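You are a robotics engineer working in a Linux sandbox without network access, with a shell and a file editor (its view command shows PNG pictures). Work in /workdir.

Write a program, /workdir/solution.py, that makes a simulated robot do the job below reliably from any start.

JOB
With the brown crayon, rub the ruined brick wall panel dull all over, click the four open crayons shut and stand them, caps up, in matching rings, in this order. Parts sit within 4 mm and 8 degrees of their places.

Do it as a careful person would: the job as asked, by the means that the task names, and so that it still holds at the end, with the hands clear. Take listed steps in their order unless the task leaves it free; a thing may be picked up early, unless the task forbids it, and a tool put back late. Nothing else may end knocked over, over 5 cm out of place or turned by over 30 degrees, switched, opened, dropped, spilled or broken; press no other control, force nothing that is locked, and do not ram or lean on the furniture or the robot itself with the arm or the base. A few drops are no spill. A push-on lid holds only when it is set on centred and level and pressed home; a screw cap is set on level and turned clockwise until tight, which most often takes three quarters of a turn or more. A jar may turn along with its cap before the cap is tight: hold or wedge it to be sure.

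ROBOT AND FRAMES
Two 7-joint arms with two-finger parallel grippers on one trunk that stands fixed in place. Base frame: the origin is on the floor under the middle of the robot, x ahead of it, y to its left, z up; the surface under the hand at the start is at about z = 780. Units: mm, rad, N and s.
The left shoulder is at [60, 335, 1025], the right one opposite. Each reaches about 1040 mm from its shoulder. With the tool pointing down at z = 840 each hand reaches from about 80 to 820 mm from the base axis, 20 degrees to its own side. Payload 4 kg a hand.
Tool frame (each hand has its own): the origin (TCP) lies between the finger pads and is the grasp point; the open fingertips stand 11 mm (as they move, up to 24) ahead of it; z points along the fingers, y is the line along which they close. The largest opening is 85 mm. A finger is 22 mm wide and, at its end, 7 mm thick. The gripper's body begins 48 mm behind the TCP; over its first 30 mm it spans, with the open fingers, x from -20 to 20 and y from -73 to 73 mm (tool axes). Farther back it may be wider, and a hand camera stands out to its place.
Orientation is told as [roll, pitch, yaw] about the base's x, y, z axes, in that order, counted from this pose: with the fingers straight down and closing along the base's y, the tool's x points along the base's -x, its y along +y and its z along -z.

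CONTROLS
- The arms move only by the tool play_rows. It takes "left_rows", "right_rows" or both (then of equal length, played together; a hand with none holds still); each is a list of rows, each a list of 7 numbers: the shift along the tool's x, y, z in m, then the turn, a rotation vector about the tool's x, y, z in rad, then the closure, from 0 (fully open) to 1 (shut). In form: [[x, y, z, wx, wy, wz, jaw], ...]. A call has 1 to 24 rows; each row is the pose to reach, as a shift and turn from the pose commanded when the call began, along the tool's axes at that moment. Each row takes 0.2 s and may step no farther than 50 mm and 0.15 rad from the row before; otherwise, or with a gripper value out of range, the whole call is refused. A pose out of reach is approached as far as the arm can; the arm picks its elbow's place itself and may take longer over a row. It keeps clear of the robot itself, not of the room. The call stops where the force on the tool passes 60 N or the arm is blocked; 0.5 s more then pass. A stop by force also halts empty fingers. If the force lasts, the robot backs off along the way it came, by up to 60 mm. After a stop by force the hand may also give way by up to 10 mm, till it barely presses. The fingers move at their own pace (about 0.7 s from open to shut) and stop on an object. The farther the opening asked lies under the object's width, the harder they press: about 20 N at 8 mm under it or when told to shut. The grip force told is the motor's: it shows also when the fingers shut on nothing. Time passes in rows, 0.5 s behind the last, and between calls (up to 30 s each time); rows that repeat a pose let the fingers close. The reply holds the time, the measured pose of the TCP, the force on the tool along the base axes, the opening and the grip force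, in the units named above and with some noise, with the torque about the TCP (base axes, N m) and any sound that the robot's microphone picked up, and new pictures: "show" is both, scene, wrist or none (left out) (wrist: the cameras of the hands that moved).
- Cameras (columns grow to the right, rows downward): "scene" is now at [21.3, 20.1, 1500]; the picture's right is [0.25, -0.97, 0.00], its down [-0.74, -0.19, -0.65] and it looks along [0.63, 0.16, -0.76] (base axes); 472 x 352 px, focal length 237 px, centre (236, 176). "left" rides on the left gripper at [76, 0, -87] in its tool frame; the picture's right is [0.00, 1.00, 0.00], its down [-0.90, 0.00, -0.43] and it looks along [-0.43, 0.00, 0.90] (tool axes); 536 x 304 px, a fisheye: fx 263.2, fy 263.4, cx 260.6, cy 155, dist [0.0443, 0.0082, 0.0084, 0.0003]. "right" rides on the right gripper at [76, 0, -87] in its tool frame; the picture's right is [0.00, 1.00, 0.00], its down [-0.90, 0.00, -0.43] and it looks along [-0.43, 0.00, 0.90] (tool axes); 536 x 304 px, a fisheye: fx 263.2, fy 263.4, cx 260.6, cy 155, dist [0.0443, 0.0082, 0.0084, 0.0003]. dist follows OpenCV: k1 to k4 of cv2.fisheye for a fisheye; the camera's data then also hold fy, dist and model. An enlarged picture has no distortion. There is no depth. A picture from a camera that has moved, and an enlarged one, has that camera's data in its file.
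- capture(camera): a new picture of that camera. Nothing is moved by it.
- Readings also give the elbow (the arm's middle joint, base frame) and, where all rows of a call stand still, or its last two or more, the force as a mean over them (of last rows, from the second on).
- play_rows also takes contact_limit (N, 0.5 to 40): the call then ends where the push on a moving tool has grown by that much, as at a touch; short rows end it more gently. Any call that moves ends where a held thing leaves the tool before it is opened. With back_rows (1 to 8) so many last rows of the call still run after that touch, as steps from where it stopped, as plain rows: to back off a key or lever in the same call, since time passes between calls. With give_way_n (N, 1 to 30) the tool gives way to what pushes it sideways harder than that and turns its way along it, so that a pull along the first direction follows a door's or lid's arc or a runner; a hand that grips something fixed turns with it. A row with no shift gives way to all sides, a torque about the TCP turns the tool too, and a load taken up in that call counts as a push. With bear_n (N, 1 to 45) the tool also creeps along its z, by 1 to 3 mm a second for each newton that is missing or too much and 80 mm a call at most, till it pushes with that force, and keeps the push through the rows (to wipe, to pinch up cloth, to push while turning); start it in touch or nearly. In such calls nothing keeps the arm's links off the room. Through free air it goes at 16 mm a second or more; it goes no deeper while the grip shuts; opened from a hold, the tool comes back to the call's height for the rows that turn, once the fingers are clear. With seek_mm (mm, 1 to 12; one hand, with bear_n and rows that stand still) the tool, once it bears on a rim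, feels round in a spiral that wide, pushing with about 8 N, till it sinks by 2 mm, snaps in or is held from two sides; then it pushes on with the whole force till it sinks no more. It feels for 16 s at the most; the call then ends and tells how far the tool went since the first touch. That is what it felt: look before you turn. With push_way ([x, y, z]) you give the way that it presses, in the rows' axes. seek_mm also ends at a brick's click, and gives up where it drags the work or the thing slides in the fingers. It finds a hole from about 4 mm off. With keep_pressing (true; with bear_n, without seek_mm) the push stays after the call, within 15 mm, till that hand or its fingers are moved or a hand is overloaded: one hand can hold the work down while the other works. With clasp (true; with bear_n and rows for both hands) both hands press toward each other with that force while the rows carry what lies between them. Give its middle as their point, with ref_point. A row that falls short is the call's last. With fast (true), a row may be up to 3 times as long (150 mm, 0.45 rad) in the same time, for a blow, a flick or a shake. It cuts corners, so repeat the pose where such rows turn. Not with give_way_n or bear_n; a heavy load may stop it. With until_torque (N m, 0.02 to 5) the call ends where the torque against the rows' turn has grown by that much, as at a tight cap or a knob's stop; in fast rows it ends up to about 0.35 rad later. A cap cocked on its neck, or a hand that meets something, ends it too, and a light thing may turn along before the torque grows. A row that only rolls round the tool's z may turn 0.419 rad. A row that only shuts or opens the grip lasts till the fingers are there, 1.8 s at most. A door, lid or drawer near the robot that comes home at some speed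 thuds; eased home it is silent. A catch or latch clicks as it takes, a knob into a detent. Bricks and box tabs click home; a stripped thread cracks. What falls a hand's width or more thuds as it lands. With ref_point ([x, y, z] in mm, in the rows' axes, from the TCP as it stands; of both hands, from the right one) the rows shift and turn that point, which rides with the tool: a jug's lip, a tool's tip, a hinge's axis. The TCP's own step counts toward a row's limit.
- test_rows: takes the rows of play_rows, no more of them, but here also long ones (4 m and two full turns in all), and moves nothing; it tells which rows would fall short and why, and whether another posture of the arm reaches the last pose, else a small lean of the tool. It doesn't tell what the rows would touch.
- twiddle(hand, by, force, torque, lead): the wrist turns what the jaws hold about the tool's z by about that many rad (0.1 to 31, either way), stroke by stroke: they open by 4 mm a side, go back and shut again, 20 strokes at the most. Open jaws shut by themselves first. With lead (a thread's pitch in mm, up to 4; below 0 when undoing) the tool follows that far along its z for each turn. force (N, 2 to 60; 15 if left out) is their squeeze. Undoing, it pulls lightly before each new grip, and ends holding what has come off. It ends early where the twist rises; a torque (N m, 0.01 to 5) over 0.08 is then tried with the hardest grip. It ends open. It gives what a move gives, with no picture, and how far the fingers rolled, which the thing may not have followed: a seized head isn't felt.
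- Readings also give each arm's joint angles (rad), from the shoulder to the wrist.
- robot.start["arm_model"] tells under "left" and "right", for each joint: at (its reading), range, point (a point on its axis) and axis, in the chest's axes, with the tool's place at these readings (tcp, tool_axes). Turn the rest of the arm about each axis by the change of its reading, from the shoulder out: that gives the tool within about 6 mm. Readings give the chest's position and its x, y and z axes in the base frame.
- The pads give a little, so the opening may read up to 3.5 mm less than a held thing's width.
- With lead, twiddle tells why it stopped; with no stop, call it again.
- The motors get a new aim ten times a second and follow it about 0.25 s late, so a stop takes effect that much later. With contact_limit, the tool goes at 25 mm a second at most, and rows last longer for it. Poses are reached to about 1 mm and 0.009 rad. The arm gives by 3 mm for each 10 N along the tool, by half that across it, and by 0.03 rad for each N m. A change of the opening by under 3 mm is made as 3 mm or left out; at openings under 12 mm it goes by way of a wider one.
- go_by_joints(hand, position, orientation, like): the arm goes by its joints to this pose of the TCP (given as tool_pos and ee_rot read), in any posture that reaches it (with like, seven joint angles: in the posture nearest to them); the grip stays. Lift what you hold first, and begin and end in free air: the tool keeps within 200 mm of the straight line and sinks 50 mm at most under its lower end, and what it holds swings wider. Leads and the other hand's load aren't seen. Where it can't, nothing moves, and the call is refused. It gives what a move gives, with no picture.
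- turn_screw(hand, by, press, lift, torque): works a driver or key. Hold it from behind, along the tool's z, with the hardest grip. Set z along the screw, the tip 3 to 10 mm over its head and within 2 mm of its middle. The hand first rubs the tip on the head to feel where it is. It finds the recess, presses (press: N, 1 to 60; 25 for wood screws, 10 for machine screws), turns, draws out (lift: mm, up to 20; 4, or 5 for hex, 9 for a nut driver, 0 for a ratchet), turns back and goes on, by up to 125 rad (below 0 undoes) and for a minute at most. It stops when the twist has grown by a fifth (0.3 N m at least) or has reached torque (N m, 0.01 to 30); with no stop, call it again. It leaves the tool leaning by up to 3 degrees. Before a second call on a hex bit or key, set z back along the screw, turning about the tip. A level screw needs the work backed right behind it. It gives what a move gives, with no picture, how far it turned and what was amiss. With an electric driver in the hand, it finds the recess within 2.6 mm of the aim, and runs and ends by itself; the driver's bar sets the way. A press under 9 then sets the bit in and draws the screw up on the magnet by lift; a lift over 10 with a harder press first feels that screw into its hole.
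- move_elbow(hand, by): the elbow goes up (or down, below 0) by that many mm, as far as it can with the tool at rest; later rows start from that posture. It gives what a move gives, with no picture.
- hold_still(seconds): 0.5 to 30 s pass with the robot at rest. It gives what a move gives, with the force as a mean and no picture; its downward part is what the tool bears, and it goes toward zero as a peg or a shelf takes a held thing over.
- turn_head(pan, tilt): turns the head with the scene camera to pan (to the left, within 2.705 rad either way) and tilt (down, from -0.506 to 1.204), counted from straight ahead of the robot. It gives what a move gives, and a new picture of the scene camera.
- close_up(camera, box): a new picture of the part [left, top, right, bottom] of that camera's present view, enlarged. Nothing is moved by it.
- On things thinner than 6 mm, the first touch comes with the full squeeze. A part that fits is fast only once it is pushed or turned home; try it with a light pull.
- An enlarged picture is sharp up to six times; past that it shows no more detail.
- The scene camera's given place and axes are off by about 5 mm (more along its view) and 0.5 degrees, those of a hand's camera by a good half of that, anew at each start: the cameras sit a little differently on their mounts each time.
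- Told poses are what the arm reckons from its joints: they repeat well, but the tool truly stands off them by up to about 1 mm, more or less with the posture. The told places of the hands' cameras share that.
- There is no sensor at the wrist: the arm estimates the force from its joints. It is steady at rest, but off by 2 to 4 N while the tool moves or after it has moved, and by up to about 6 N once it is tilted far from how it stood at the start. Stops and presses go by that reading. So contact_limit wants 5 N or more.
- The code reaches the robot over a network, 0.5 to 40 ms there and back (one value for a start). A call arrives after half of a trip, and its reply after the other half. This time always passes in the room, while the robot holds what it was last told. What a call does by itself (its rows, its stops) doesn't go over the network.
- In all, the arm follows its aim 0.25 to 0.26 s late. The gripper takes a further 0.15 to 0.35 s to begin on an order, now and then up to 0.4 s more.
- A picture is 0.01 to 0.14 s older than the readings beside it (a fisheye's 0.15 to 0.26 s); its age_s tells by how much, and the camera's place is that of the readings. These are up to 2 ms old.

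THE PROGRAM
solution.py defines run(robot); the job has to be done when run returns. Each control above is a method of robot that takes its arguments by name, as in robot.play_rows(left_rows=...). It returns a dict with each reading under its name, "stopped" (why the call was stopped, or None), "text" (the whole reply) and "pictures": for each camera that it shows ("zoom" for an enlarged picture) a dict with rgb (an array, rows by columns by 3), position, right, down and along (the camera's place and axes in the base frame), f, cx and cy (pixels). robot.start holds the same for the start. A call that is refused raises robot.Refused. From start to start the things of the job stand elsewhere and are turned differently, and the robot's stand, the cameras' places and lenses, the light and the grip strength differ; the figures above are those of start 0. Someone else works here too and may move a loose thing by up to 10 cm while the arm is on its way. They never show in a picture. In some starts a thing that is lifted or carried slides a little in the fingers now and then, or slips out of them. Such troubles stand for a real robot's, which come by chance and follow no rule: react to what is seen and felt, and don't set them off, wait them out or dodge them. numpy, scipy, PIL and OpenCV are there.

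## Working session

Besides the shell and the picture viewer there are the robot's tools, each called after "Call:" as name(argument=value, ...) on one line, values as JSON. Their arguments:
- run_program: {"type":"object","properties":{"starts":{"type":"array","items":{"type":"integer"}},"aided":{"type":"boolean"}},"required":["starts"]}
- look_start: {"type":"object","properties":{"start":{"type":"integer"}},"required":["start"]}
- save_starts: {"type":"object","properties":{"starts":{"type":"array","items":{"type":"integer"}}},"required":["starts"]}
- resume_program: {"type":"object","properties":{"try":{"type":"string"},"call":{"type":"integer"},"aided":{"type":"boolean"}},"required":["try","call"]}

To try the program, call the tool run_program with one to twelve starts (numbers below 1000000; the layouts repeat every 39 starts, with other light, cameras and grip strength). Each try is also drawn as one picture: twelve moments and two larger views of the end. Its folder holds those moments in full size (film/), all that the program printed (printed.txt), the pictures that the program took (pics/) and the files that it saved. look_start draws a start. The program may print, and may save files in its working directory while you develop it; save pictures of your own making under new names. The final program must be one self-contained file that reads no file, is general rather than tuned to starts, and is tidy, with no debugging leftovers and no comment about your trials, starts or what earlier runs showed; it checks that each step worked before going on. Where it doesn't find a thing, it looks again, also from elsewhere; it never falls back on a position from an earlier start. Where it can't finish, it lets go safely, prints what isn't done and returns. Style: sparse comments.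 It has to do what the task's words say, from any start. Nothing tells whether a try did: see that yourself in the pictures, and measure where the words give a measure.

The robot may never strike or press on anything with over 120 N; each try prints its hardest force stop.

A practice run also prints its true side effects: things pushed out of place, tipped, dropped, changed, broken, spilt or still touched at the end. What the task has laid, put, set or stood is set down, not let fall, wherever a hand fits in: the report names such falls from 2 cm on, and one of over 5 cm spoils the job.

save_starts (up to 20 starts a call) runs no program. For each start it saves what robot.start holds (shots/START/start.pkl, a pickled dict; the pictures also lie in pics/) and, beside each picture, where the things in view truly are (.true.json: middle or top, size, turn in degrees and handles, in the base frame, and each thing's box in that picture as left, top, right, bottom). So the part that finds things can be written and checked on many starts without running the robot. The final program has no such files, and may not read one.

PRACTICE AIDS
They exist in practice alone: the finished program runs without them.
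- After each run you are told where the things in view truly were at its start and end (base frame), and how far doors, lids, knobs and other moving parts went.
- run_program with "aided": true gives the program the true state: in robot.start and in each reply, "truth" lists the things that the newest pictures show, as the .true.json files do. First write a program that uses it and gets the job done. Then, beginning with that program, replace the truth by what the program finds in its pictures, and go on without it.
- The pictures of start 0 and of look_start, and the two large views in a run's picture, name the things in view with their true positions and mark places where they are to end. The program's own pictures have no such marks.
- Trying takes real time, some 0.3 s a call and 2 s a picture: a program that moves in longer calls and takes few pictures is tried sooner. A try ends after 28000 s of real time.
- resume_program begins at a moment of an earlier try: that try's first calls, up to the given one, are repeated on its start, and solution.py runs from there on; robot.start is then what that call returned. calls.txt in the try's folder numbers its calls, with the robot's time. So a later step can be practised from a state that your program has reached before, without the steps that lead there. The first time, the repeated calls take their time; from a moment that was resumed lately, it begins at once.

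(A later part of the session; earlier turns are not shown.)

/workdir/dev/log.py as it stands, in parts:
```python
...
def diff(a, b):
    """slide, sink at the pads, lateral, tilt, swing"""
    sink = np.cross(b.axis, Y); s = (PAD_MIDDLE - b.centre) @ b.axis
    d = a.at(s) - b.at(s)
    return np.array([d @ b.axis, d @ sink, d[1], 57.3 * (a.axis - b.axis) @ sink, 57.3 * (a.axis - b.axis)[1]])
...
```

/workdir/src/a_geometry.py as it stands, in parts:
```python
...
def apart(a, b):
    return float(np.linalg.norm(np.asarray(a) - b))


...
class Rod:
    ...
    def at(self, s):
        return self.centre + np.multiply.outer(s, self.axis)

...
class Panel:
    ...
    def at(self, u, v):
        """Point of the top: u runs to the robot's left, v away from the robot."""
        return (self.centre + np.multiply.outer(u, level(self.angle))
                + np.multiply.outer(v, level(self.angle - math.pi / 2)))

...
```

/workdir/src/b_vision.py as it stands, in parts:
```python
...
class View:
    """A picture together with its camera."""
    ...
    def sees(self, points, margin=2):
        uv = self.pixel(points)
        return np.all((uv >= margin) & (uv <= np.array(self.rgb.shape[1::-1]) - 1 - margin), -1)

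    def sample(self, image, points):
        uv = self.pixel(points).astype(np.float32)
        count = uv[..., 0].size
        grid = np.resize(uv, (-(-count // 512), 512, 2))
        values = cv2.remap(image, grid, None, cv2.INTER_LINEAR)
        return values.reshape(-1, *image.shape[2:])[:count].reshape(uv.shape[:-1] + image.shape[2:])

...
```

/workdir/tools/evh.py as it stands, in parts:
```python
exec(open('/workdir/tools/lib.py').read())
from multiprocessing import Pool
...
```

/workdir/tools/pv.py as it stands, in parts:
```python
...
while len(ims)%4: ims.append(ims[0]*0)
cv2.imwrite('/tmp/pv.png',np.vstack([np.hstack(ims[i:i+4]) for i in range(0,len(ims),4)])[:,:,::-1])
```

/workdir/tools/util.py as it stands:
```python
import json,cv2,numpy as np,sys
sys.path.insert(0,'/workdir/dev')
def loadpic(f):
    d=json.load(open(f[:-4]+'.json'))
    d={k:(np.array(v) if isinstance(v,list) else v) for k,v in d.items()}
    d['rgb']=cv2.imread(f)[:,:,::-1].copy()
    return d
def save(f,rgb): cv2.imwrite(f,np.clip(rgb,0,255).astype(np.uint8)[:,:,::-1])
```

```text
[681 1207s]   feel left True short [ 0.6 -0.3 13.1] z 879.6 F [-0.9  0.4  0.1] [-2.1 -0.5  1.1] 
   standing brown 0.90 err [1.6 0.6 0. ] axerr [ 0.2  0.1 -0. ]
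[690 1227s] joints left [1.3 0.3 0.9 2.1 0.8 0.2 1.8] -> [-0.1  0.1 -0.1  1.7  0.   1.4  2.2]
Done.
[690 1227s] END ['left', 'right'] {'green', 'red', 'yellow', 'brown'} {'green', 'red', 'yellow', 'brown'}

start 57: the program ran to its end; ended at 1368 s after 787 calls; force stops 0; side effects: none; picture: runs/026_start57/film.png
truly, at the start (base frame, mm): brown crayon middle [579.0, -154.0, 794.0], turned -128.0 degrees; ruined brick wall panel middle [713.0, -95.0, 790.0], turned -104.0 degrees; crayon stand middle [710.0, 145.0, 810.0], turned -90.0 degrees; red crayon middle [605.0, 115.0, 794.0], turned 0.0 degrees; green crayon middle [550.0, 115.0, 794.0], turned 0.0 degrees; yellow crayon middle [825.0, -220.0, 794.0], turned 0.0 degrees; red crayon cap middle [680.0, 40.0, 794.0], turned 90.0 degrees; brown crayon cap middle [680.0, -240.0, 806.0], turned -90.0 degrees; green crayon cap middle [565.0, -10.0, 794.0], turned 90.0 degrees; yellow crayon cap middle [750.0, -210.0, 794.0], turned 90.0 degrees; brown crayon twist knob middle [547.0, -194.0, 794.0], turned to 1260.0 degrees (shut 0.0, open 1260.0); wet paste panel middle [570.0, -375.0, 782.0], turned -96.0 degrees; brown crayon stick middle [613.0, -112.0, 794.0], slid to 28.0 (shut 0.0, open 28.0); green crayon stick middle [550.0, 76.0, 794.0], slid to 14.0 (shut 0.0, open 28.0); green crayon twist knob middle [550.0, 167.0, 794.0], turned to 630.0 degrees (shut 0.0, open 1260.0); red crayon stick middle [605.0, 76.0, 794.0], slid to 14.0 (shut 0.0, open 28.0)
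truly, at the end (base frame, mm): brown crayon middle [685.0, 122.0, 856.0], turned 7.0 degrees; ruined brick wall panel middle [714.0, -95.0, 790.0], turned -104.0 degrees; crayon stand middle [711.0, 146.0, 810.0], turned -91.0 degrees; red crayon middle [686.0, 172.0, 856.0], turned 96.0 degrees; green crayon middle [736.0, 171.0, 856.0], turned 95.0 degrees; yellow crayon middle [735.0, 121.0, 856.0], turned 61.0 degrees; red crayon cap middle [686.0, 172.0, 911.0], turned -101.0 degrees; brown crayon cap middle [685.0, 122.0, 911.0], turned 48.0 degrees; green crayon cap middle [736.0, 171.0, 911.0], turned -104.0 degrees; yellow crayon cap middle [735.0, 121.0, 911.0], turned -108.0 degrees; wet paste panel middle [570.0, -375.0, 782.0], turned -96.0 degrees; glazed brick panel middle [575.0, 280.0, 782.0], turned -85.0 degrees; blank grey board middle [565.0, 430.0, 781.0], turned -93.0 degrees; blank grey board middle [655.0, 435.0, 781.0], turned -86.0 degrees; backing board middle [670.0, 295.0, 781.0], turned -94.0 degrees; red crayon stick middle [686.0, 172.0, 895.0], slid to 14.0 (shut 0.0, open 28.0)
truly, parts that move: brown crayon twist knob turns from 0 (shut) to 1260 (open) degrees: 1260 at the start, 955.9 to 1260 on the way, 955.9 at the end; brown crayon stick slides from 0 (shut) to 28 (open) mm: 28 at the start, 21.2 to 28 on the way, 21.2 at the end; green crayon stick slides from 0 (shut) to 28 (open) mm: 14 at the start, 14 to 14 on the way, 14 at the end; green crayon twist knob turns from 0 (shut) to 1260 (open) degrees: 630 at the start, 630 to 630 on the way, 630 at the end; red crayon stick slides from 0 (shut) to 28 (open) mm: 14 at the start, 14 to 14 on the way, 14 at the end; red crayon twist knob turns from 0 (shut) to 1260 (open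) degrees: 630 at the start, 630 to 630 on the way, 630 at the end; yellow crayon twist knob turns from 0 (shut) to 1260 (open) degrees: 630 at the start, 630 to 630 on the way, 630 at the end; yellow crayon stick slides from 0 (shut) to 28 (open) mm: 14 at the start, 14 to 14 on the way, 14 at the end
ayon n1 sc 0.86 prior-true [ 0.4 -1.1  0.3  0.1  0.2] fit-true [-1.4 -2.2  0.1 -1.  -0. ] 
[708 1247s]   feel left True short [ 0.  -0.1 11.3] z 805.9 F [-0.4 -0.3  0.7] [-1.2 -1.3  1.5] 
[712 1252s] == stand_up red
[717 1257s] look left red crayon True sc 0.84 [361.2 301.2 787.5] 45 err [ 0.6  0.7 -0.1] axerr [-0.1 -0.1 -0.1]
[721 1265s]   feel left True short [0.2 0.1 7.5] z 804.4 F [-0.3  0.8 -1.1] [-0.4 -1.7  1.9] 
[724 1268s] took left red crayon roll 0.0 gap 14.4 33.7 [ 3.7 -0.  28.9] [-7.1  0.  -7. ] q [-0.7  1.  -0.7  1.7  0.1  1.3  2.4]
[728 1274s]   q [-0.7  1.  -0.7  1.7  0.1  1.3  2.4] [ 0.1  0.9 -0.5  0.9 -0.   1.1  2.8]
   ring red n1 sc 1.00 [687.8 173.3] d [0.2 1.4] err [1.4 1.9]
   ring red n2 sc 1.00 [687.5 172.7] d [-0.3 -0.6] err [1.1 1.3]
[733 1281s]    held red crayon n2 sc 0.96 prior-true [-0.8  0.1 -0.4 -0.6  0.2] fit-true [-0.2 -1.1  0.1  0.1  0.6] 
   ring red n2 sc 0.88 [687.4 172.3] d [-0.1 -0.4] err [1.  0.9]
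[737 1285s]    held red crayon n2 sc 0.99 prior-true [ 0.7 -1.   0.4  0.4  0.4] fit-true [ 0.8 -1.2 -0.1 -0.2 -0.3] 
[741 1292s]   feel left True short [-0.1  0.2 13. ] z 878.4 F [-0.7 -0.8  0.7] [-1.8 -0.6  1.7] 
   standing red 0.91 err [1.5 0.4 0.7] axerr [ 0.1 -0.  -0. ]
[750 1311s] joints left [0.5 0.3 0.  1.9 1.2 0.5 1.5] -> [-0.   0.1 -0.   1.7  0.   1.4  2.2]
[750 1311s] == stand_up brown
[755 1316s] look left brown crayon True sc 0.74 [370.8 240.9 787.5] 45 err [ 0.5  0.1 -0.2] axerr [-0.1 -0.5 -0.1]
[759 1324s]   feel left True short [-0.5 -0.   7.6] z 804.5 F [ 1.3  0.1 -0.1] [ 0.3 -0.9  1.3] 
[762 1327s] took left brown crayon roll 0.0 gap 14.4 33.0 [ 3.4 -0.  28.7] [-7.1  0.  -7.1] q [-0.3  0.8 -0.2  1.7 -0.3  1.3  2.7]
[766 1333s]   q [-0.3  0.8 -0.2  1.7 -0.3  1.3  2.7] [-0.   0.9 -0.5  1.   0.   1.1  2.8]
   ring brown n1 sc 1.00 [686.8 123.5] d [1.2 3.9] err [1.2 2.1]
   ring brown n2 sc 1.00 [686.6 123. ] d [-0.2 -0.5] err [1.  1.6]
[771 1339s]    held brown crayon n2 sc 0.95 prior-true [-0.3  0.2  0.2  0.1 -0.4] fit-true [ 0.3 -1.3  0.5  0.5 -0.3] 21.2
   ring brown n2 sc 0.94 [686.5 122.8] d [-0.1 -0.2] err [1.  1.3]
[775 1343s]    held brown crayon n2 sc 0.98 prior-true [ 0.7 -0.6  0.7  0.6 -0.3] fit-true [ 0.3 -0.9  1.2 -0.   0.1] 21.2
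[779 1350s]   feel left True short [ 0.   0.  12.6] z 878.1 F [-0.4  0.1  0. ] [-1.1 -0.8  3.3] 
   standing brown 0.90 err [1.6 1.2 0.2] axerr [-0.  0. -0.]
Done.
[787 1368s] END ['left', 'right'] {'brown', 'yellow', 'green', 'red'} {'red', 'yellow', 'brown', 'green'}

start 59: the program ran to its end; ended at 1313 s after 764 calls; force stops 0; side effects: none; picture: runs/026_start59/film.png
truly, at the start (base frame, mm): brown crayon middle [529.0, -104.0, 794.0], turned -128.0 degrees; ruined brick wall panel middle [664.0, -45.0, 790.0], turned -104.0 degrees; crayon stand middle [660.0, 195.0, 810.0], turned -90.0 degrees; red crayon middle [555.0, 165.0, 794.0], turned 0.0 degrees; green crayon middle [500.0, 165.0, 794.0], turned 0.0 degrees; yellow crayon middle [775.0, -170.0, 794.0], turned 0.0 degrees; red crayon cap middle [630.0, 90.0, 794.0], turned 90.0 degrees; brown crayon cap middle [630.0, -190.0, 806.0], turned -90.0 degrees; green crayon cap middle [515.0, 40.0, 794.0], turned 90.0 degrees; yellow crayon cap middle [700.0, -160.0, 794.0], turned 90.0 degrees; brown crayon twist knob middle [497.0, -144.0, 794.0], turned to 1260.0 degrees (shut 0.0, open 1260.0); wet paste panel middle [520.0, -325.0, 782.0], turned -96.0 degrees; green crayon stick middle [500.0, 126.0, 794.0], slid to 14.0 (shut 0.0, open 28.0); red crayon stick middle [555.0, 126.0, 794.0], slid to 14.0 (shut 0.0, open 28.0); green crayon twist knob middle [500.0, 217.0, 794.0], turned to 630.0 degrees (shut 0.0, open 1260.0); brown crayon stick middle [563.0, -62.0, 794.0], slid to 28.0 (shut 0.0, open 28.0)
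truly, at the end (base frame, mm): brown crayon middle [635.0, 173.0, 856.0], turned 11.0 degrees; ruined brick wall panel middle [664.0, -45.0, 790.0], turned -104.0 degrees; crayon stand middle [660.0, 197.0, 810.0], turned -92.0 degrees; red crayon middle [636.0, 224.0, 856.0], turned 95.0 degrees; green crayon middle [686.0, 222.0, 856.0], turned 91.0 degrees; yellow crayon middle [684.0, 171.0, 856.0], turned 72.0 degrees; red crayon cap middle [636.0, 223.0, 911.0], turned -101.0 degrees; brown crayon cap middle [635.0, 173.0, 911.0], turned 48.0 degrees; green crayon cap middle [686.0, 221.0, 911.0], turned -109.0 degrees; yellow crayon cap middle [684.0, 171.0, 911.0], turned -110.0 degrees; wet paste panel middle [520.0, -325.0, 782.0], turned -96.0 degrees; heat tool switch middle [595.0, -541.0, 840.0], slid to 0.0 (shut 0.0, open 14.0); red crayon stick middle [636.0, 223.0, 895.0], slid to 14.0 (shut 0.0, open 28.0); heat tool middle [599.0, -524.0, 807.0], turned -102.0 degrees; glazed brick panel middle [525.0, 330.0, 782.0], turned -85.0 degrees; brown crayon stick middle [635.0, 173.0, 905.0], slid to 24.0 (shut 0.0, open 28.0)
truly, parts that move: brown crayon twist knob turns from 0 (shut) to 1260 (open) degrees: 1260 at the start, 1081.5 to 1260 on the way, 1081.5 at the end; green crayon stick slides from 0 (shut) to 28 (open) mm: 14 at the start, 14 to 14 on the way, 14 at the end; red crayon stick slides from 0 (shut) to 28 (open) mm: 14 at the start, 14 to 14 on the way, 14 at the end; green crayon twist knob turns from 0 (shut) to 1260 (open) degrees: 630 at the start, 630 to 630 on the way, 630 at the end; brown crayon stick slides from 0 (shut) to 28 (open) mm: 28 at the start, 24 to 28 on the way, 24 at the end; heat tool switch slides from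 0 (shut) to 14 (open) mm: 0 at the start, 0 to 0 on the way, 0 at the end; red crayon twist knob turns from 0 (shut) to 1260 (open) degrees: 630 at the start, 630 to 630 on the way, 630 at the end; yellow crayon twist knob turns from 0 (shut) to 1260 (open) degrees: 630 at the start, 630 to 630 on the way, 630 at the end
.7 -0.2  1.3  2.7]
[695 1209s]   q [-0.4  0.9 -0.2  1.7 -0.2  1.3  2.7] [ 0.2  0.8 -0.5  1.1  0.   1.   2.7]
   ring red n1 sc 1.00 [635.8 222.3] d [ 0.1 -0.3] err [0.4 0.9]
   ring red n2 sc 1.00 [636.  222.7] d [0.2 0.4] err [0.6 1.2]
[700 1216s]    held red crayon n2 sc 0.95 prior-true [-0.3  0.7  0.4  0.  -0.1] fit-true [ 0.5  1.1 -1.4  1.  -1.2] 
   ring red n2 sc 0.88 [636.1 223. ] d [0.1 0.3] err [0.6 1.5]
[705 1221s]    held red crayon n2 sc 0.97 prior-true [ 1.2  0.7 -1.1  0.6 -1. ] fit-true [ 0.9  0.4 -1.2 -0.  -0.8] 
[707 1225s]   feel left True short [-0.2 -0.5 32.8] z 898.8 F [0.1 0.7 2.1] [ 0.1 -0.2  0.7] 
   ring red n2 sc 0.99 [636.1 223.4] d [0.  0.4] err [0.2 0.5]
[710 1226s]    held red crayon n2 sc 0.95 prior-true [ 0.5  0.6 -0.8  0.  -0.6] fit-true [0.6 0.2 1.1 0.5 0.4] 
   ring red n2 sc 0.89 [636.2 223.7] d [0.1 0.4] err [0.3 0.9]
[715 1230s]    held red crayon n2 sc 0.96 prior-true [ 0.9 -0.1  0.9  0.6 -0.1] fit-true [ 0.7 -0.1  1.2  0.2  0.7] 
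[717 1235s]   feel left True short [ 0.4  0.2 13.1] z 879.2 F [-0.3  0.7  0.9] [0.5 1.  3.2] 
   standing red 0.91 err [0.5 0.5 1.2] axerr [-0.1 -0.2 -0. ]
[726 1254s] joints left [1.3 0.3 1.  2.2 0.7 0.2 2.1] -> [-0.1  0.1 -0.1  1.7  0.   1.4  2.2]
[726 1254s] == stand_up brown
[731 1259s] look left brown crayon True sc 0.85 [372.2 239.2 787.5] 45 err [ 0.6  0.7 -0.1] axerr [0.2 0.6 0.2]
[735 1267s]   feel left True short [ 0.3 -0.3  7.4] z 804.3 F [ 0.4  1.2 -0.7] [0.1 0.8 0.4] 
[738 1270s] took left brown crayon roll 0.0 gap 14.7 27.9 [ 2.9 -0.  28.6] [-7.1  0.  -7.1] q [-0.3  0.9 -0.2  1.7 -0.3  1.3  2.7]
[742 1276s]   q [-0.3  0.9 -0.2  1.7 -0.3  1.3  2.7] [ 0.   0.8 -0.6  1.1  0.   1.   2.7]
   ring brown n1 sc 1.00 [634.3 173.5] d [-1.5  1.6] err [0.1 0.6]
   ring brown n2 sc 1.00 [634.3 173.9] d [0.  0.4] err [0.2 1. ]
[747 1283s]    held brown crayon n2 sc 0.89 prior-true [-0.3  0.1  0.6  0.   0.1] fit-true [ 0.4 -0.5  0.8 -0.3  0.9] 24.0
   ring brown n2 sc 0.91 [634.4 174. ] d [0.1 0.1] err [0.3 1.1]
[751 1287s]    held brown crayon n2 sc 0.74 prior-true [-0.1 -0.3  0.8 -0.2  1.3] fit-true [-0.7 -0.6  1.  -1.5  1.3] 24.0
[755 1294s]   feel left True short [ 0.4 -0.3 12.7] z 877.4 F [0.2 0.8 2.1] [-0.6  1.3  2.9] 
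   standing brown 0.88 err [-0.2  0.6 -0.1] axerr [-0.3  0.1 -0. ]
[764 1313s] joints left [1.4 0.3 1.  2.1 0.8 0.2 1.8] -> [-0.   0.1  0.   1.7  0.   1.4  2.2]
Done.
[764 1313s] END ['left', 'right'] {'brown', 'red', 'yellow', 'green'} {'brown', 'green', 'red', 'yellow'}

start 61: the program ran to its end; ended at 1236 s after 695 calls; force stops 0; side effects: none; picture: runs/026_start61/film.png
truly, at the start (base frame, mm): brown crayon middle [579.0, -154.0, 794.0], turned -128.0 degrees; ruined brick wall panel middle [713.0, -95.0, 790.0], turned -104.0 degrees; crayon stand middle [710.0, 145.0, 810.0], turned -90.0 degrees; red crayon middle [605.0, 115.0, 794.0], turned 0.0 degrees; green crayon middle [550.0, 115.0, 794.0], turned 0.0 degrees; yellow crayon middle [825.0, -220.0, 794.0], turned 0.0 degrees; red crayon cap middle [680.0, 40.0, 794.0], turned 90.0 degrees; brown crayon cap middle [680.0, -240.0, 806.0], turned -90.0 degrees; green crayon cap middle [565.0, -10.0, 794.0], turned 90.0 degrees; yellow crayon cap middle [750.0, -210.0, 794.0], turned 90.0 degrees; green crayon twist knob middle [550.0, 167.0, 794.0], turned to 630.0 degrees (shut 0.0, open 1260.0); green crayon stick middle [550.0, 76.0, 794.0], slid to 14.0 (shut 0.0, open 28.0); red crayon twist knob middle [605.0, 167.0, 794.0], turned to 630.0 degrees (shut 0.0, open 1260.0); wet paste panel middle [570.0, -375.0, 782.0], turned -96.0 degrees; brown crayon twist knob middle [547.0, -194.0, 794.0], turned to 1260.0 degrees (shut 0.0, open 1260.0); red crayon stick middle [605.0, 76.0, 794.0], slid to 14.0 (shut 0.0, open 28.0)
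truly, at the end (base frame, mm): brown crayon middle [685.0, 120.0, 856.0], turned 10.0 degrees; ruined brick wall panel middle [715.0, -95.0, 790.0], turned -104.0 degrees; crayon stand middle [710.0, 145.0, 810.0], turned -90.0 degrees; red crayon middle [685.0, 170.0, 856.0], turned 94.0 degrees; green crayon middle [735.0, 170.0, 856.0], turned 95.0 degrees; yellow crayon middle [735.0, 121.0, 856.0], turned 93.0 degrees; red crayon cap middle [685.0, 170.0, 911.0], turned -105.0 degrees; brown crayon cap middle [685.0, 120.0, 911.0], turned 49.0 degrees; green crayon cap middle [735.0, 170.0, 911.0], turned -104.0 degrees; yellow crayon cap middle [735.0, 121.0, 911.0], turned -106.0 degrees; wet paste panel middle [570.0, -375.0, 782.0], turned -96.0 degrees; glazed brick panel middle [575.0, 280.0, 782.0], turned -85.0 degrees; blank grey board middle [565.0, 430.0, 781.0], turned -93.0 degrees; blank grey board middle [655.0, 435.0, 781.0], turned -86.0 degrees; backing board middle [670.0, 295.0, 781.0], turned -94.0 degrees; red crayon stick middle [685.0, 170.0, 895.0], slid to 14.0 (shut 0.0, open 28.0)
truly, parts that move: green crayon twist knob turns from 0 (shut) to 1260 (open) degrees: 630 at the start, 630 to 630 on the way, 630 at the end; green crayon stick slides from 0 (shut) to 28 (open) mm: 14 at the start, 14 to 14 on the way, 14 at the end; red crayon twist knob turns from 0 (shut) to 1260 (open) degrees: 630 at the start, 630 to 630 on the way, 630 at the end; brown crayon twist knob turns from 0 (shut) to 1260 (open) degrees: 1260 at the start, 1163.5 to 1260 on the way, 1163.5 at the end; red crayon stick slides from 0 (shut) to 28 (open) mm: 14 at the start, 14 to 14 on the way, 14 at the end; brown crayon stick slides from 0 (shut) to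 28 (open) mm: 28 at the start, 25.8 to 28 on the way, 25.9 at the end; yellow crayon twist knob turns from 0 (shut) to 1260 (open) degrees: 630 at the start, 630 to 630 on the way, 630 at the end; yellow crayon stick slides from 0 (shut) to 28 (open) mm: 14 at the start, 14 to 14 on the way, 14 at the end
.3 31.0 [ 3.8  0.  29.7] [-7.1 -0.  -7. ] q [-0.7  0.9 -0.5  1.7 -0.   1.3  2.6]
[626 1133s]   q [-0.7  0.9 -0.5  1.7 -0.   1.3  2.6] [ 0.1  0.9 -0.4  0.9 -0.1  1.1  2.8]
   ring red n1 sc 1.00 [686.  172.4] d [0.9 2.4] err [1.  2.4]
   ring red n2 sc 1.00 [685.1 169.9] d [-0.8 -2.4] err [ 0.1 -0.1]
[631 1140s]    held red crayon n2 sc 0.97 prior-true [-0.7 -0.3 -0.3  0.   0.3] fit-true [ 1.6  0.6 -0.1  0.8 -0.1] 
   ring red n2 sc 0.87 [685.1 169.9] d [ 0.  -0.1] err [ 0.1 -0.1]
[636 1145s]    held red crayon n2 sc 0.98 prior-true [ 1.2  0.5 -0.6  1.1 -0.4] fit-true [ 1.4  0.1 -1.2  0.3 -1. ] 
[640 1151s]   feel left True short [ 0.   0.2 14.4] z 878.5 F [ 0.4  1.2 -0.5] [-0.2  0.7  0.6] 
   standing red 0.92 err [0.2 0.3 2.2] axerr [ 0.1  0.  -0. ]
[649 1170s] joints left [0.9 0.3 0.5 2.  1.  0.3 1.7] -> [-0.   0.1 -0.   1.7  0.   1.4  2.2]
[649 1170s] == stand_up brown
[654 1176s] look left brown crayon True sc 0.89 [369.5 239.4 787.5] 45 err [1.4 0.7 0.7] axerr [-0.1 -0.1 -0.1]
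[658 1183s]   feel left True short [ 0.3 -0.1  8.1] z 805.0 F [1.2 1.5 1.7] [0.9 1.9 2.8] 
[661 1187s] took left brown crayon roll 0.0 gap 14.3 30.8 [ 3.4 -0.  29.4] [-7.1 -0.  -7.1] q [-0.3  0.8 -0.2  1.7 -0.3  1.3  2.7]
[665 1192s]   q [-0.3  0.8 -0.2  1.7 -0.3  1.3  2.7] [ 0.   0.9 -0.5  1.  -0.   1.1  2.9]
   ring brown n1 sc 1.00 [686.1 122.8] d [1.1 2.9] err [1.1 2.8]
   ring brown n2 sc 1.00 [685.1 119.9] d [-1.  -2.9] err [ 0.1 -0.1]
[670 1199s]    held brown crayon n2 sc 0.90 prior-true [-0.3  0.8 -0.9 -0.2  0.1] fit-true [ 1.6  0.7 -1.  -0.6 -0.3] 25.9
   ring brown n2 sc 0.93 [685.2 119.8] d [ 0.  -0.1] err [ 0.2 -0.2]
[675 1204s]    held brown crayon n2 sc 0.92 prior-true [ 1.3 -0.5 -0.7 -0.6 -0.6] fit-true [ 1.8  0.1 -1.  -0.3 -0.7] 25.9
[677 1208s]   feel left True short [ 0.8  0.  34.3] z 898.1 F [-0.4  0.6  0.4] [0.2 0.6 0.2] 
   ring brown n2 sc 0.94 [685.4 120.6] d [0.3 0.8] err [0.4 0.7]
[680 1209s]    held brown crayon n2 sc 0.93 prior-true [ 1.4  1.1 -1.4  1.  -0.7] fit-true [ 0.8  0.5 -0.5 -0.2 -0.6] 25.9
   ring brown n2 sc 0.91 [685.1 120. ] d [-0.3 -0.6] err [0.1 0. ]
[685 1213s]    held brown crayon n2 sc 0.91 prior-true [ 1.2  0.4  0.2 -0.5 -0.1] fit-true [ 1.2  0.7 -0.1 -0.5 -0. ] 25.9
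[687 1218s]   feel left True short [ 0.2 -0.3 13.7] z 877.8 F [ 0.3 -0.3  0.6] [0.1 0.2 1.1] 
   standing brown 0.90 err [0.4 0.1 0.9] axerr [ 0.2  0.3 -0. ]
Done.
[695 1236s] END ['left', 'right'] {'green', 'yellow', 'brown', 'red'} {'green', 'yellow', 'brown', 'red'}

start 63: the program ran to its end; ended at 1217 s after 691 calls; force stops 0; side effects: none; picture: runs/026_start63/film.png
truly, at the start (base frame, mm): brown crayon middle [529.0, -104.0, 794.0], turned -128.0 degrees; ruined brick wall panel middle [664.0, -45.0, 790.0], turned -104.0 degrees; crayon stand middle [660.0, 195.0, 810.0], turned -90.0 degrees; red crayon middle [555.0, 165.0, 794.0], turned 0.0 degrees; green crayon middle [500.0, 165.0, 794.0], turned 0.0 degrees; yellow crayon middle [775.0, -170.0, 794.0], turned 0.0 degrees; red crayon cap middle [630.0, 90.0, 794.0], turned 90.0 degrees; brown crayon cap middle [630.0, -190.0, 806.0], turned -90.0 degrees; green crayon cap middle [515.0, 40.0, 794.0], turned 90.0 degrees; yellow crayon cap middle [700.0, -160.0, 794.0], turned 90.0 degrees; brown crayon twist knob middle [497.0, -144.0, 794.0], turned to 1260.0 degrees (shut 0.0, open 1260.0); green crayon stick middle [500.0, 126.0, 794.0], slid to 14.0 (shut 0.0, open 28.0); red crayon stick middle [555.0, 126.0, 794.0], slid to 14.0 (shut 0.0, open 28.0); green crayon twist knob middle [500.0, 217.0, 794.0], turned to 630.0 degrees (shut 0.0, open 1260.0); brown crayon stick middle [563.0, -62.0, 794.0], slid to 28.0 (shut 0.0, open 28.0); red crayon twist knob middle [555.0, 217.0, 794.0], turned to 630.0 degrees (shut 0.0, open 1260.0)
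truly, at the end (base frame, mm): brown crayon middle [634.0, 171.0, 856.0], turned 10.0 degrees; ruined brick wall panel middle [664.0, -45.0, 790.0], turned -104.0 degrees; crayon stand middle [660.0, 196.0, 810.0], turned -91.0 degrees; red crayon middle [635.0, 222.0, 856.0], turned 68.0 degrees; green crayon middle [685.0, 221.0, 856.0], turned 92.0 degrees; yellow crayon middle [685.0, 170.0, 856.0], turned 93.0 degrees; red crayon cap middle [635.0, 221.0, 911.0], turned -133.0 degrees; brown crayon cap middle [634.0, 171.0, 911.0], turned 48.0 degrees; green crayon cap middle [685.0, 221.0, 911.0], turned -107.0 degrees; yellow crayon cap middle [685.0, 170.0, 911.0], turned -107.0 degrees; wet paste panel middle [520.0, -325.0, 782.0], turned -96.0 degrees; heat tool switch middle [595.0, -541.0, 840.0], slid to 0.0 (shut 0.0, open 14.0); red crayon stick middle [635.0, 221.0, 895.0], slid to 14.0 (shut 0.0, open 28.0); heat tool middle [599.0, -524.0, 807.0], turned -102.0 degrees; glazed brick panel middle [525.0, 330.0, 782.0], turned -85.0 degrees; brown crayon stick middle [634.0, 171.0, 908.0], slid to 27.4 (shut 0.0, open 28.0)
truly, parts that move: brown crayon twist knob turns from 0 (shut) to 1260 (open) degrees: 1260 at the start, 1233.8 to 1260 on the way, 1233.8 at the end; green crayon stick slides from 0 (shut) to 28 (open) mm: 14 at the start, 14 to 14 on the way, 14 at the end; red crayon stick slides from 0 (shut) to 28 (open) mm: 14 at the start, 14 to 14 on the way, 14 at the end; green crayon twist knob turns from 0 (shut) to 1260 (open) degrees: 630 at the start, 630 to 630 on the way, 630 at the end; brown crayon stick slides from 0 (shut) to 28 (open) mm: 28 at the start, 27.4 to 28 on the way, 27.4 at the end; red crayon twist knob turns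 from 0 (shut) to 1260 (open) degrees: 630 at the start, 630 to 630 on the way, 630 at the end; heat tool switch slides from 0 (shut) to 14 (open) mm: 0 at the start, 0 to 0 on the way, 0 at the end; yellow crayon twist knob turns from 0 (shut) to 1260 (open) degrees: 630 at the start, 630 to 630 on the way, 630 at the end
6  0.8 -0.2  1.7 -0.1  1.3  2.8] [ 0.2  0.8 -0.4  1.1 -0.   1.   2.7]
   ring red n1 sc 1.00 [635.  219.9] d [-0.2  0.2] err [ 0.  -0.1]
   ring red n2 sc 1.00 [635.2 220.3] d [0.2 0.3] err [0.2 0.3]
[633 1125s]    held red crayon n2 sc 0.94 prior-true [-1.2 -0.   0.1  0.1 -0.2] fit-true [-0.5 -0.2  0.   0.2  0.1] 
   ring red n2 sc 0.88 [635.1 220.1] d [-0.1 -0.2] err [0.1 0.1]
[636 1128s]    held red crayon n2 sc 0.97 prior-true [0.3 0.6 0.4 0.2 0.1] fit-true [0.8 0.9 0.2 0.2 0.2] 
[638 1133s]   feel left True short [ 0.3 -0.3 13.1] z 877.5 F [ 1.8 -0.1  1.9] [2.8 1.3 1.9] 
   standing red 0.90 err [ 0.2 -0.3  0.1] axerr [ 0.2 -0.2 -0. ]
[647 1152s] joints left [1.3 0.3 1.  2.2 0.7 0.2 2. ] -> [-0.1  0.1 -0.1  1.7  0.   1.4  2.2]
[647 1152s] == stand_up brown
[652 1157s] look left brown crayon True sc 0.76 [370.4 240.2 787.5] 45 err [ 1.  -0.2  0.3] axerr [-0.1 -0.6 -0.1]
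[656 1164s]   feel left True short [ 0.  -0.3  7.5] z 804.4 F [ 3.5  0.9 -0.4] [ 2.4 -1.9  0.7] 
[659 1168s] took left brown crayon roll 0.0 gap 14.3 21.8 [ 3.4  0.  28.8] [-7.1 -0.  -7. ] q [-0.3  0.8 -0.2  1.7 -0.3  1.3  2.7]
[663 1174s]   q [-0.3  0.8 -0.2  1.7 -0.3  1.3  2.7] [ 0.1  0.8 -0.5  1.1 -0.   1.   2.8]
   ring brown n1 sc 1.00 [635.1 170. ] d [-0.1  0.3] err [ 0.1 -0. ]
   ring brown n2 sc 1.00 [635.  169.9] d [-0.1 -0.1] err [ 0.  -0.1]
[668 1180s]    held brown crayon n2 sc 0.84 prior-true [-0.7 -0.2  0.4 -0.4 -0.1] fit-true [ 0.4 -0.2  0.1 -0.4  0.5] 27.4
   ring brown n2 sc 0.93 [635.2 170.4] d [0.2 0.5] err [0.2 0.4]
[671 1183s]    held brown crayon n2 sc 0.88 prior-true [0.1 0.  0.2 0.3 0. ] fit-true [ 0.6  0.5 -1.   0.8 -1.3] 27.4
[673 1187s]   feel left True short [ 0.2 -0.1 33.6] z 897.7 F [ 1.7 -0.8  0.1] [ 2.2  0.2 -0.9] 
   ring brown n2 sc 0.97 [634.9 170.3] d [-0.3 -0. ] err [-0.1  0.3]
[676 1188s]    held brown crayon n2 sc 0.88 prior-true [ 0.5  0.1 -1.4  0.6 -0.8] fit-true [-0.1 -0.4  0.  -0.2  0.6] 27.4
   ring brown n2 sc 0.93 [634.8 170.3] d [-0.1 -0. ] err [-0.2  0.3]
[680 1192s]    held brown crayon n2 sc 0.87 prior-true [-0.1  0.1 -0.5 -0.5  0.5] fit-true [ 0.3  0.6 -1.9 -0.  -0.8] 27.4
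[682 1197s]   feel left True short [-0.3  0.1 13.4] z 877.5 F [ 2.9 -0.6  1.3] [ 2.8 -1.8  2.1] 
   standing brown 0.91 err [ 0.5 -0.5  0.4] axerr [-0.2 -0.1 -0. ]
[691 1217s] joints left [1.3 0.3 0.9 2.1 0.8 0.3 1.8] -> [-0.   0.1  0.   1.7  0.   1.4  2.2]
Done.
[691 1217s] END ['left', 'right'] {'red', 'brown', 'green', 'yellow'} {'red', 'brown', 'green', 'yellow'}
```

```bash
cd /workdir; for s in 48 50 52 54 57 59 61 63; do echo "== $s"; grep -h "Trouble\|STOP\|SHORT\|False sc\|heard" runs/026_start$s/printed.txt | grep -v "heard snap" | cut -c1-150; done; echo; grep -h "bear\|held brown\|took.*brown\|  q" runs/026_start50/printed.txt | cut -c1-170 | head -32
```

```text
== 48
[210 499s] look right brown cap False sc 0.61 [ 634.  -144.4  793.5] -54 err [-5.9  0.2 12.5] tilt 0/90 yaw -90.0
[219 503s] look right brown cap False sc 0.82 [ 630.  -140.1  806. ] UP err [-0.1 -0.1  0. ] tilt 0/0 yaw -90.0
== 50
[39 77s] look right brown crayon False sc 0.89 [ 529.1 -152.9  793.5] 51 err [-0.5 -0.7  0.5] axerr [-0.2 -0.1  0. ]
Trouble: the crayon did not meet the panel.
[222 474s] look left brown crayon False sc 0.38 NOT FOUND
Trouble: the brown crayon is not to be seen.
== 52
[39 78s] look right brown crayon False sc 0.87 [ 578.8 -154.5  793.5] 51 err [-1.9  0.1  0.5] axerr [-0.2 -0.1 -0. ]
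[556 1036s] look left green crayon False sc 0.66 [382.1 184.5 787.5] -136 err [-1.   1.7 -1.7] axerr [80.9  0.6 80.7]
[561 1049s] look left green crayon False sc 0.60 [381.3 181.5 787.5] 46 err [-0.2 -0.2 -0.9] axerr [-0.2 -0.5 -0.2]
[566 1060s] look left green crayon False sc 0.65 [382.7 184.6 787.5] -137 err [-1.3  1.3 -2. ] axerr [81.   2.5 80.5]
Trouble: the green crayon has lost its cap.
Trouble: the green cap is not to be seen.
== 54
== 57
[48 109s] look right brown crayon False sc 0.86 [ 578.7 -153.7  793.5] 51 err [ 0.  -0.4  0.5] axerr [-0.2 -0.3  0. ]
Trouble: the red crayon did not go into its ring.
== 59
Trouble: the red crayon did not go into its ring.
== 61
== 63
[213 488s] look right brown cap False sc 0.58 0.78 [ 629.8 -190.2  806. ] UP err [-0.1 -0.3  0. ] tilt 0/0 yaw -90.0

[50 92s] took right brown crayon roll 0.0 gap 14.1 40.9 [-0.  -0.  17.5] [10. -0.  0.] q [ 0.4  0.7  0.1  1.6 -0.1  0.9  0.6]
[54 99s]    held brown crayon n1 sc 0.97 prior-true [ 0.1 -0.1  0.4 -0.1  0.2] fit-true [ 1.  -1.8  0.4  0.7  0.2] 28.0
[71 122s] took right brown crayon roll 0.0 gap 14.4 40.9 [-18.8  -0.    6.6] [ 7.1 -0.   7.1] q [ 0.   1.  -0.6  1.4  0.1  1.5  2.5]
[83 147s]   q [ 0.   1.2 -0.4  1.  -0.6  0.9  1.8] [ 1.2  0.8  1.   2.2  0.8 -0.4  1.8]
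[84 147s]    held brown crayon n1 sc 0.77 prior-true [-0.2 -0.1 -0.4  0.  -0.2] fit-true [-0.1  0.9 -0.6  3.9  0.1] 28.0
[97 190s]   bear 817.7/15 854.8/5 855.2/4 855.0/4 854.8/3 855.0/4 854.7/4 854.4/5 854.3/4 854.0/5 853.9/4 853.8/4
[99 191s]   q [ 0.   1.2 -0.4  1.  -0.6  0.9  1.8] [ 0.9  0.8  0.9  2.   0.9 -0.4  1.7]
[100 191s]    held brown crayon n1 sc 0.66 prior-true [-0.5 -0.9 -0.3  0.1  1.1] fit-true [-0.2  1.4 -0.8  0.6  0. ] 26.8
[113 235s]   bear 852.3/3 851.6/5 851.3/4 851.2/3 850.8/5 850.4/1 849.3/2 849.1/4 848.9/4 847.7/5 847.6/4
[115 236s]   q [ 0.   1.2 -0.4  1.  -0.6  0.9  1.8] [ 0.9  0.8  0.9  2.   0.9 -0.4  1.8]
[116 236s]    held brown crayon n1 sc 0.58 prior-true [-0.8 -0.1 -0.4  0.5  1. ] fit-true [-0.4  0.6 -0.6 -1.6  0.2] 21.0
[129 280s]   bear 846.6/3 845.1/4 844.8/4 842.9/2 841.8/5 841.0/4 840.6/5 840.1/4 838.4/5 837.7/4 836.9/2
[137 296s]    held brown crayon n1 sc 0.86 prior-true [-0.9 -0.7  0.4  0.1  0.7] fit-true [-0.1  0.  -0.   4.1  0. ] 10.1
[156 326s] took left brown crayon roll 0.0 gap 14.4 40.7 [-18.5   0.    7.2] [ 7.1 -0.   7.1] q [ 0.2  1.1 -0.6  1.3  0.   1.5  2.4]
[168 351s]   q [ 0.7  0.6  0.2  1.9  0.6 -0.2  2.5] [-0.4  1.  -0.6  1.7 -0.9  0.4  2.1]
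[169 351s]    held brown crayon n1 sc 0.65 prior-true [-1.7 -0.1  1.4  0.1 -0.1] fit-true [-1.4  0.4  1.4  4.3 -0.1] 10.1
[182 395s]   bear 817.1/16 839.1/5 839.1/2 839.0/4 838.9/4 838.6/6 838.6/3 837.5/3 836.3/6 836.2/4 835.9/4 835.9/5
[184 396s]   q [ 0.5  0.8  0.1  1.6  1.  -0.1  2.2] [-0.4  1.  -0.6  1.7 -0.9  0.4  2.1]
[185 396s]    held brown crayon n1 sc 0.53 prior-true [-1.3 -0.7  0.5  0.1 -1. ] fit-true [-1.2 -0.3  0.5  0.5 -0.2] 7.1
[198 441s]   bear 833.7/5 833.3/3 832.1/4 830.8/5 831.0/5 830.9/4 830.9/4 828.9/4 827.9/6 826.5/4 825.1/5
[200 442s]   q [ 0.7  0.8  0.3  1.6  1.  -0.2  2. ] [-0.4  1.  -0.6  1.7 -0.9  0.4  2.1]
[201 442s]    held brown crayon n1 sc 0.29 prior-true [ 3.1 -0.4  0.2 -0.2 -0. ] fit-true [10.7 -0.7  1.6 -0.5  1.3] 0.1
[210 462s]    held brown crayon n1 sc 0.43 prior-true [ 3.5 -0.4 -1.2 -0.4 -0.4] fit-true [-12.3   0.6  -1.2 -20.    0.5] 0.1
```

```bash
cd /workdir && cat > tools/bear.py <<'E'
import sys,re,numpy as np
for run in sys.argv[1:]:
    t=open(f'/workdir/runs/{run}/printed.txt').read()
    print('==',run,'grip',re.findall(r'took .*? gap \S+ (\S+)',t)[:1], 'stick', re.findall(r'held brown crayon n1.*\] (\S+)\n',t)[:10])
    for l in re.findall(r'  bear (.*)',t):
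        z=[float(a.split('/')[0]) for a in l.split()]; z=[a for a in z if a>822]
        if len(z)>1: print(f'{z[0]:.1f}',' '.join(f'{-10*d:3.0f}' for d in np.diff(z)),'  F',''.join(a.split('/')[1][-1] for a in l.split()[-len(z):]))
E
python3 tools/bear.py 026_start48 026_start57 026_start59 024_start45 026_start54 026_start63 024_start39
```

```text
== 026_start48 grip ['29.2'] stick ['28.0', '25.3', '22.8', '22.7', '22.7', '22.6', '22.4', '22.3', '22.3', '22.3']
855.3   1   6   3  14  -0  -0   9  -0   9  11   F 22443433432
849.5   3   4   8   5   4   6   1  -1   1   1   F 33343222355
846.2  -1  -0  -1   3  -3   1  -2   4  -1   1   F 33333234222
850.7   3  -4   3  -0   2   1  -2   1   1   2   F 45644464464
849.7  -2   5  -0  -0   1  -1   3  -1  -1   1   F 54445355445
848.7  -4   1  -0   2  -1   2   1  -2   1   1   F 55343745424
== 026_start57 grip ['33.6'] stick ['28.0', '28.0', '26.1', '23.8', '23.6', '23.6', '23.1', '22.4', '21.2', '21.2']
855.3   6   2  -1  11   5   3   3   1   8   4   F 63344545357
849.7   7   1   3   1   3   5   1  -4   3  -0   F 33556446233
847.5  -1   1  -2   1   3  -1  -1  -1   5  -2   F 55563475643
850.6   1  -0   1   3   2   1   3   3   1   5   F 45455555565
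848.1  -0   2   2   3   1   2  -1  -0   1   1   F 64445343555
846.9  -0   4   1   3   2   6   3  -2   1   5   F 54444444455
== 026_start59 grip ['28.0'] stick ['28.0', '26.9', '25.4', '25.2', '25.2', '24.1', '24.1', '24.0', '24.0', '24.0']
855.4  -2   4  -1   2   1   1  -0   2   6  -2   F 42355254024
854.0  -1  -1   3  -1   3   6   6  -0  -0  -1   F 55452233344
852.3  -0   2  -1   1   1  -2  -2   2   2  -1   F 35234433453
852.1  -1   2   1  -0   1   2  -2   3   3   4   F 44434654535
850.8  -0  -0   1  -2  -0   2  -1   1  -0  -0   F 56456454564
850.7  -1  -1   1  -2   1   1   1   1  -3   1   F 42554342424
== 024_start45 grip ['41.0'] stick ['28.0', '28.0', '26.2', '25.4', '23.5', '23.5', '23.4', '22.8', '22.1', '22.1']
856.6   1   1   8  10  -0  -1  -1   4   2  -2   F 54533542334
853.8  -1   1  -0   2  -0  -2   3  -1   5   2   F 32443324443
852.8   1   4   3  -0   5   2   7   3   3   3   F 23422433333
851.6  -0  -2   4  -3  -0   1  -1   2  -2  -2   F 46565574645
851.3  -0   1  -1   2   1  -0  -0  -0  -1   3   F 64554454533
850.5  -0  -0   1   2   1  -2  -1   1   1   2   F 54434544425
== 026_start54 grip ['35.1'] stick ['28.0', '27.8', '27.7', '27.5', '27.5', '27.5', '27.5', '27.4', '27.4', '27.4']
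854.3   3  -1   3  -1   1  -0  -0  -0   1  -0   F 35445456754
853.6  -1   1  -0  -1   3  -2   3  -1   2  -0   F 54412446458
853.2   1  -3  -0   2   1  -3   3  -1  -1  -1   F 66544433633
855.4  -5   3   1  -0   4   3  -0   1   3   3   F 45445544555
853.8  -1   6  -0   2   3   1   1   1  -0  -0   F 56444354545
852.0  -4   4  -1  -1  -2   4  -2   5  -4   5   F 45545445464
== 026_start63 grip ['22.0'] stick ['28.0', '28.0', '27.9', '27.5', '27.5', '27.5', '27.4', '27.4', '27.4', '27.4']
854.0   6   5   4   3   3   8  13   2  10   8   F 54544435332
846.8  12  -0   6  -1   5  -1   1   5  -0  -1   F 36452324621
843.4   1   3   4   6   1   5  -1   2   1   7   F 44242434543
854.0   5   4  -2  12  -1   3   1   5  -1   4   F 44444565436
850.8   1  -2   1  -0   2  -0  -2   1   1  -1   F 57544524444
850.5  -1   2  -1   1   2  -4   1   3  -2   2   F 54443533546
== 024_start39 grip ['22.4'] stick ['28.0', '27.4', '27.0', '25.7', '25.7', '25.3', '25.2', '25.1']
855.8   2   4   6   5   1  -0   4  -2   1   6   F 32632234543
852.4  -0   7   3  -0   2   1  -0  -0   1   1   F 45344334352
849.8   7  -1   5  -0   1   7   5   2  -0   2   F 43423434432
853.1  -1   2   2   2   8  -0   1   3  -1   1   F 44443353444
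850.6  -5   6   3   2   3  -1   3   5   1  -0   F 45453544445
848.7   2  -1   4   2   2   1   2   2  -0   5   F 54444544455
```

```bash
cd /workdir && cat > tools/pv2.py <<'E'
exec(open('/workdir/tools/lib.py').read())
import re,os
rows=[]
for run in sys.argv[1:]:
    t=open(f'/workdir/runs/{run}/printed.txt').read()
    st=re.findall(r'stays \w+ \[\s*(\S+)\s+(\S+)\s+\S+\s*\] (\S+)',t)[-1]
    P=Panel(np.array([float(st[0]),float(st[1]),793.]),math.radians(float(st[2])))
    u,v=np.meshgrid(np.arange(78,-78,-0.45),np.arange(60,-60,-0.45))
    ims=[]
    for f in sorted(glob.glob(f'/workdir/runs/{run}/pics/*_right.png')):
        V=View(loadpic(f))
        if V.eye[2]<950 and apart(V.eye,P.centre)<230 and V.sees(P.centre):
            im=np.uint8(np.clip(V.sample(V.rgb,P.at(u,v))*1.25,0,1)*255).copy()
            cv2.putText(im,run[4:]+' '+os.path.basename(f)[:3],(2,12),0,0.45,(255,255,0),1); ims.append(im)
    ims=(ims+[ims[0]*0]*4)[:4]; rows.append(np.hstack(ims))
cv2.imwrite('/tmp/pv.png',np.vstack(rows)[:,:,::-1])
E
python3 tools/pv2.py 024_start39 026_start48 026_start54 026_start63
```

```text
(no output)
```

View /tmp/pv.png

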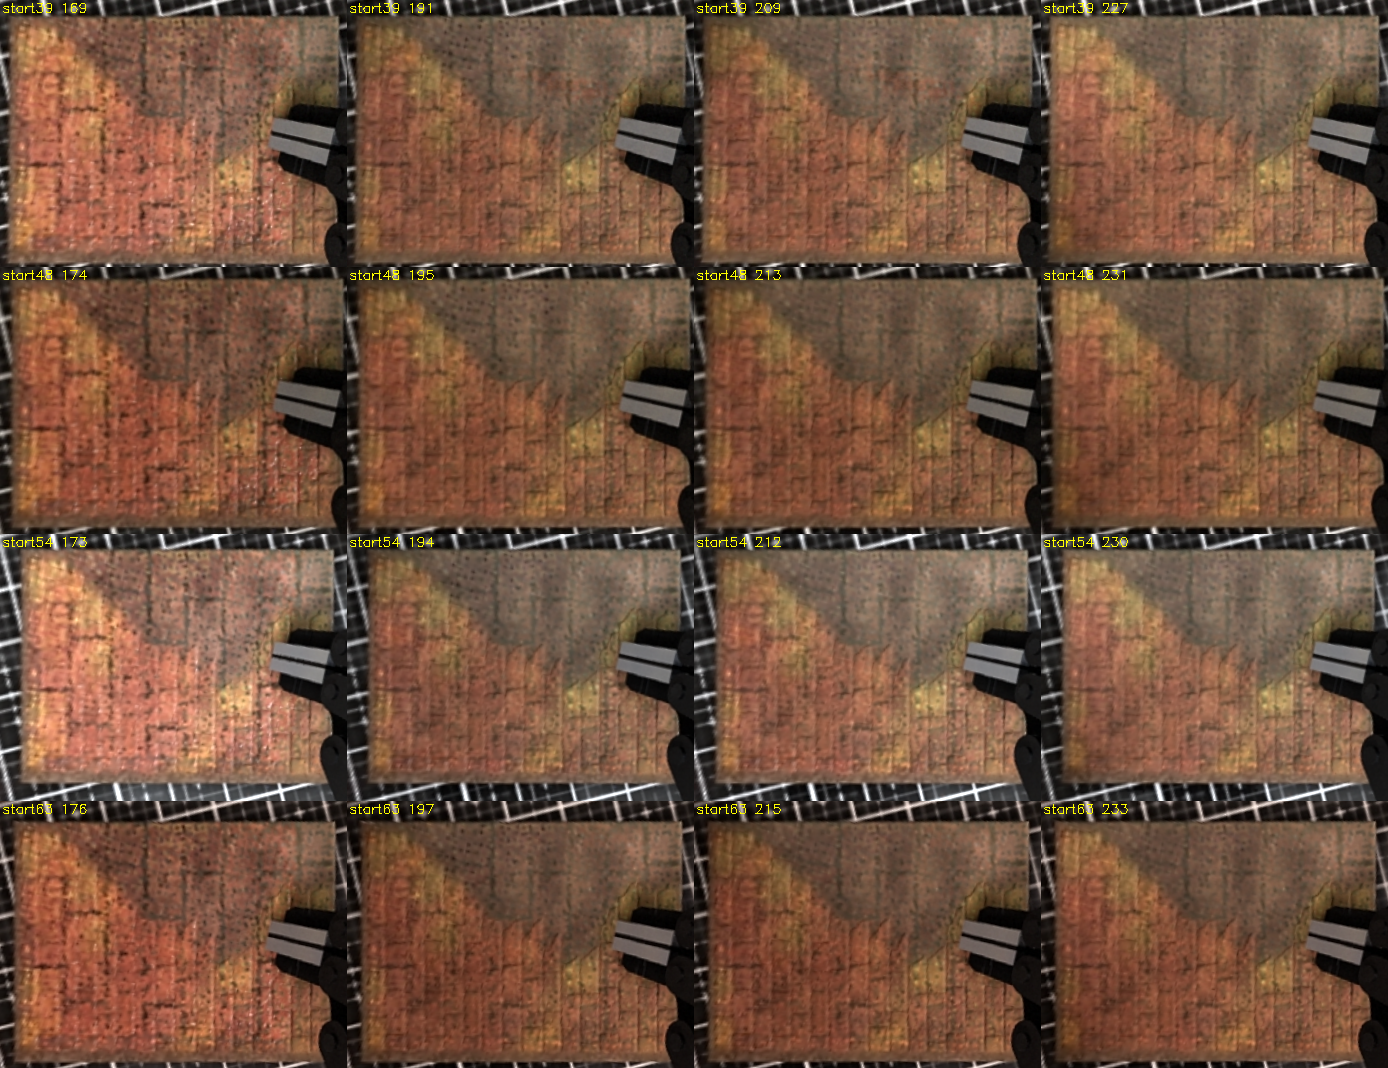

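```bash
cd /workdir && cat > tools/pv3.py <<'E'
exec(open('/workdir/tools/lib.py').read())
import re,os
rows=[]
for run in sys.argv[1:]:
    t=open(f'/workdir/runs/{run}/printed.txt').read()
    st=re.findall(r'stays \w+ \[\s*(\S+)\s+(\S+)\s+\S+\s*\] (\S+)',t)[-1]
    P=Panel(np.array([float(st[0]),float(st[1]),793.]),math.radians(float(st[2])))
    u,v=np.meshgrid(np.arange(78,-78,-0.65),np.arange(60,-60,-0.65))
    row=[]
    for side in ('left','right'):
        ims=[]
        for f in sorted(glob.glob(f'/workdir/runs/{run}/pics/*_{side}.png')):
            V=View(loadpic(f))
            if V.eye[2]<950 and apart(V.eye,P.centre)<230 and V.sees(P.centre):
                ims.append(np.log(cv2.GaussianBlur(V.sample(V.rgb,P.at(u,v)),(0,0),0.8)+0.03))
        ims=(ims+[ims[-1]]*4)[:4]
        for a,b in zip(ims,ims[1:]):
            d=b-a; d=d-cv2.GaussianBlur(d,(0,0),40)
            im=np.uint8(np.clip(128+d*700,0,255)).copy(); im[:,:2]=0; im[:2]=0; row.append(im)
    cv2.putText(row[0],run[4:],(2,12),0,0.45,(255,255,0),1)
    rows.append(np.hstack(row))
cv2.imwrite('/tmp/pv.png',np.vstack(rows)[:,:,::-1])
E
python3 tools/pv3.py 024_start39 026_start48 026_start54 026_start63 026_start59
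```

```text
(no output)
```

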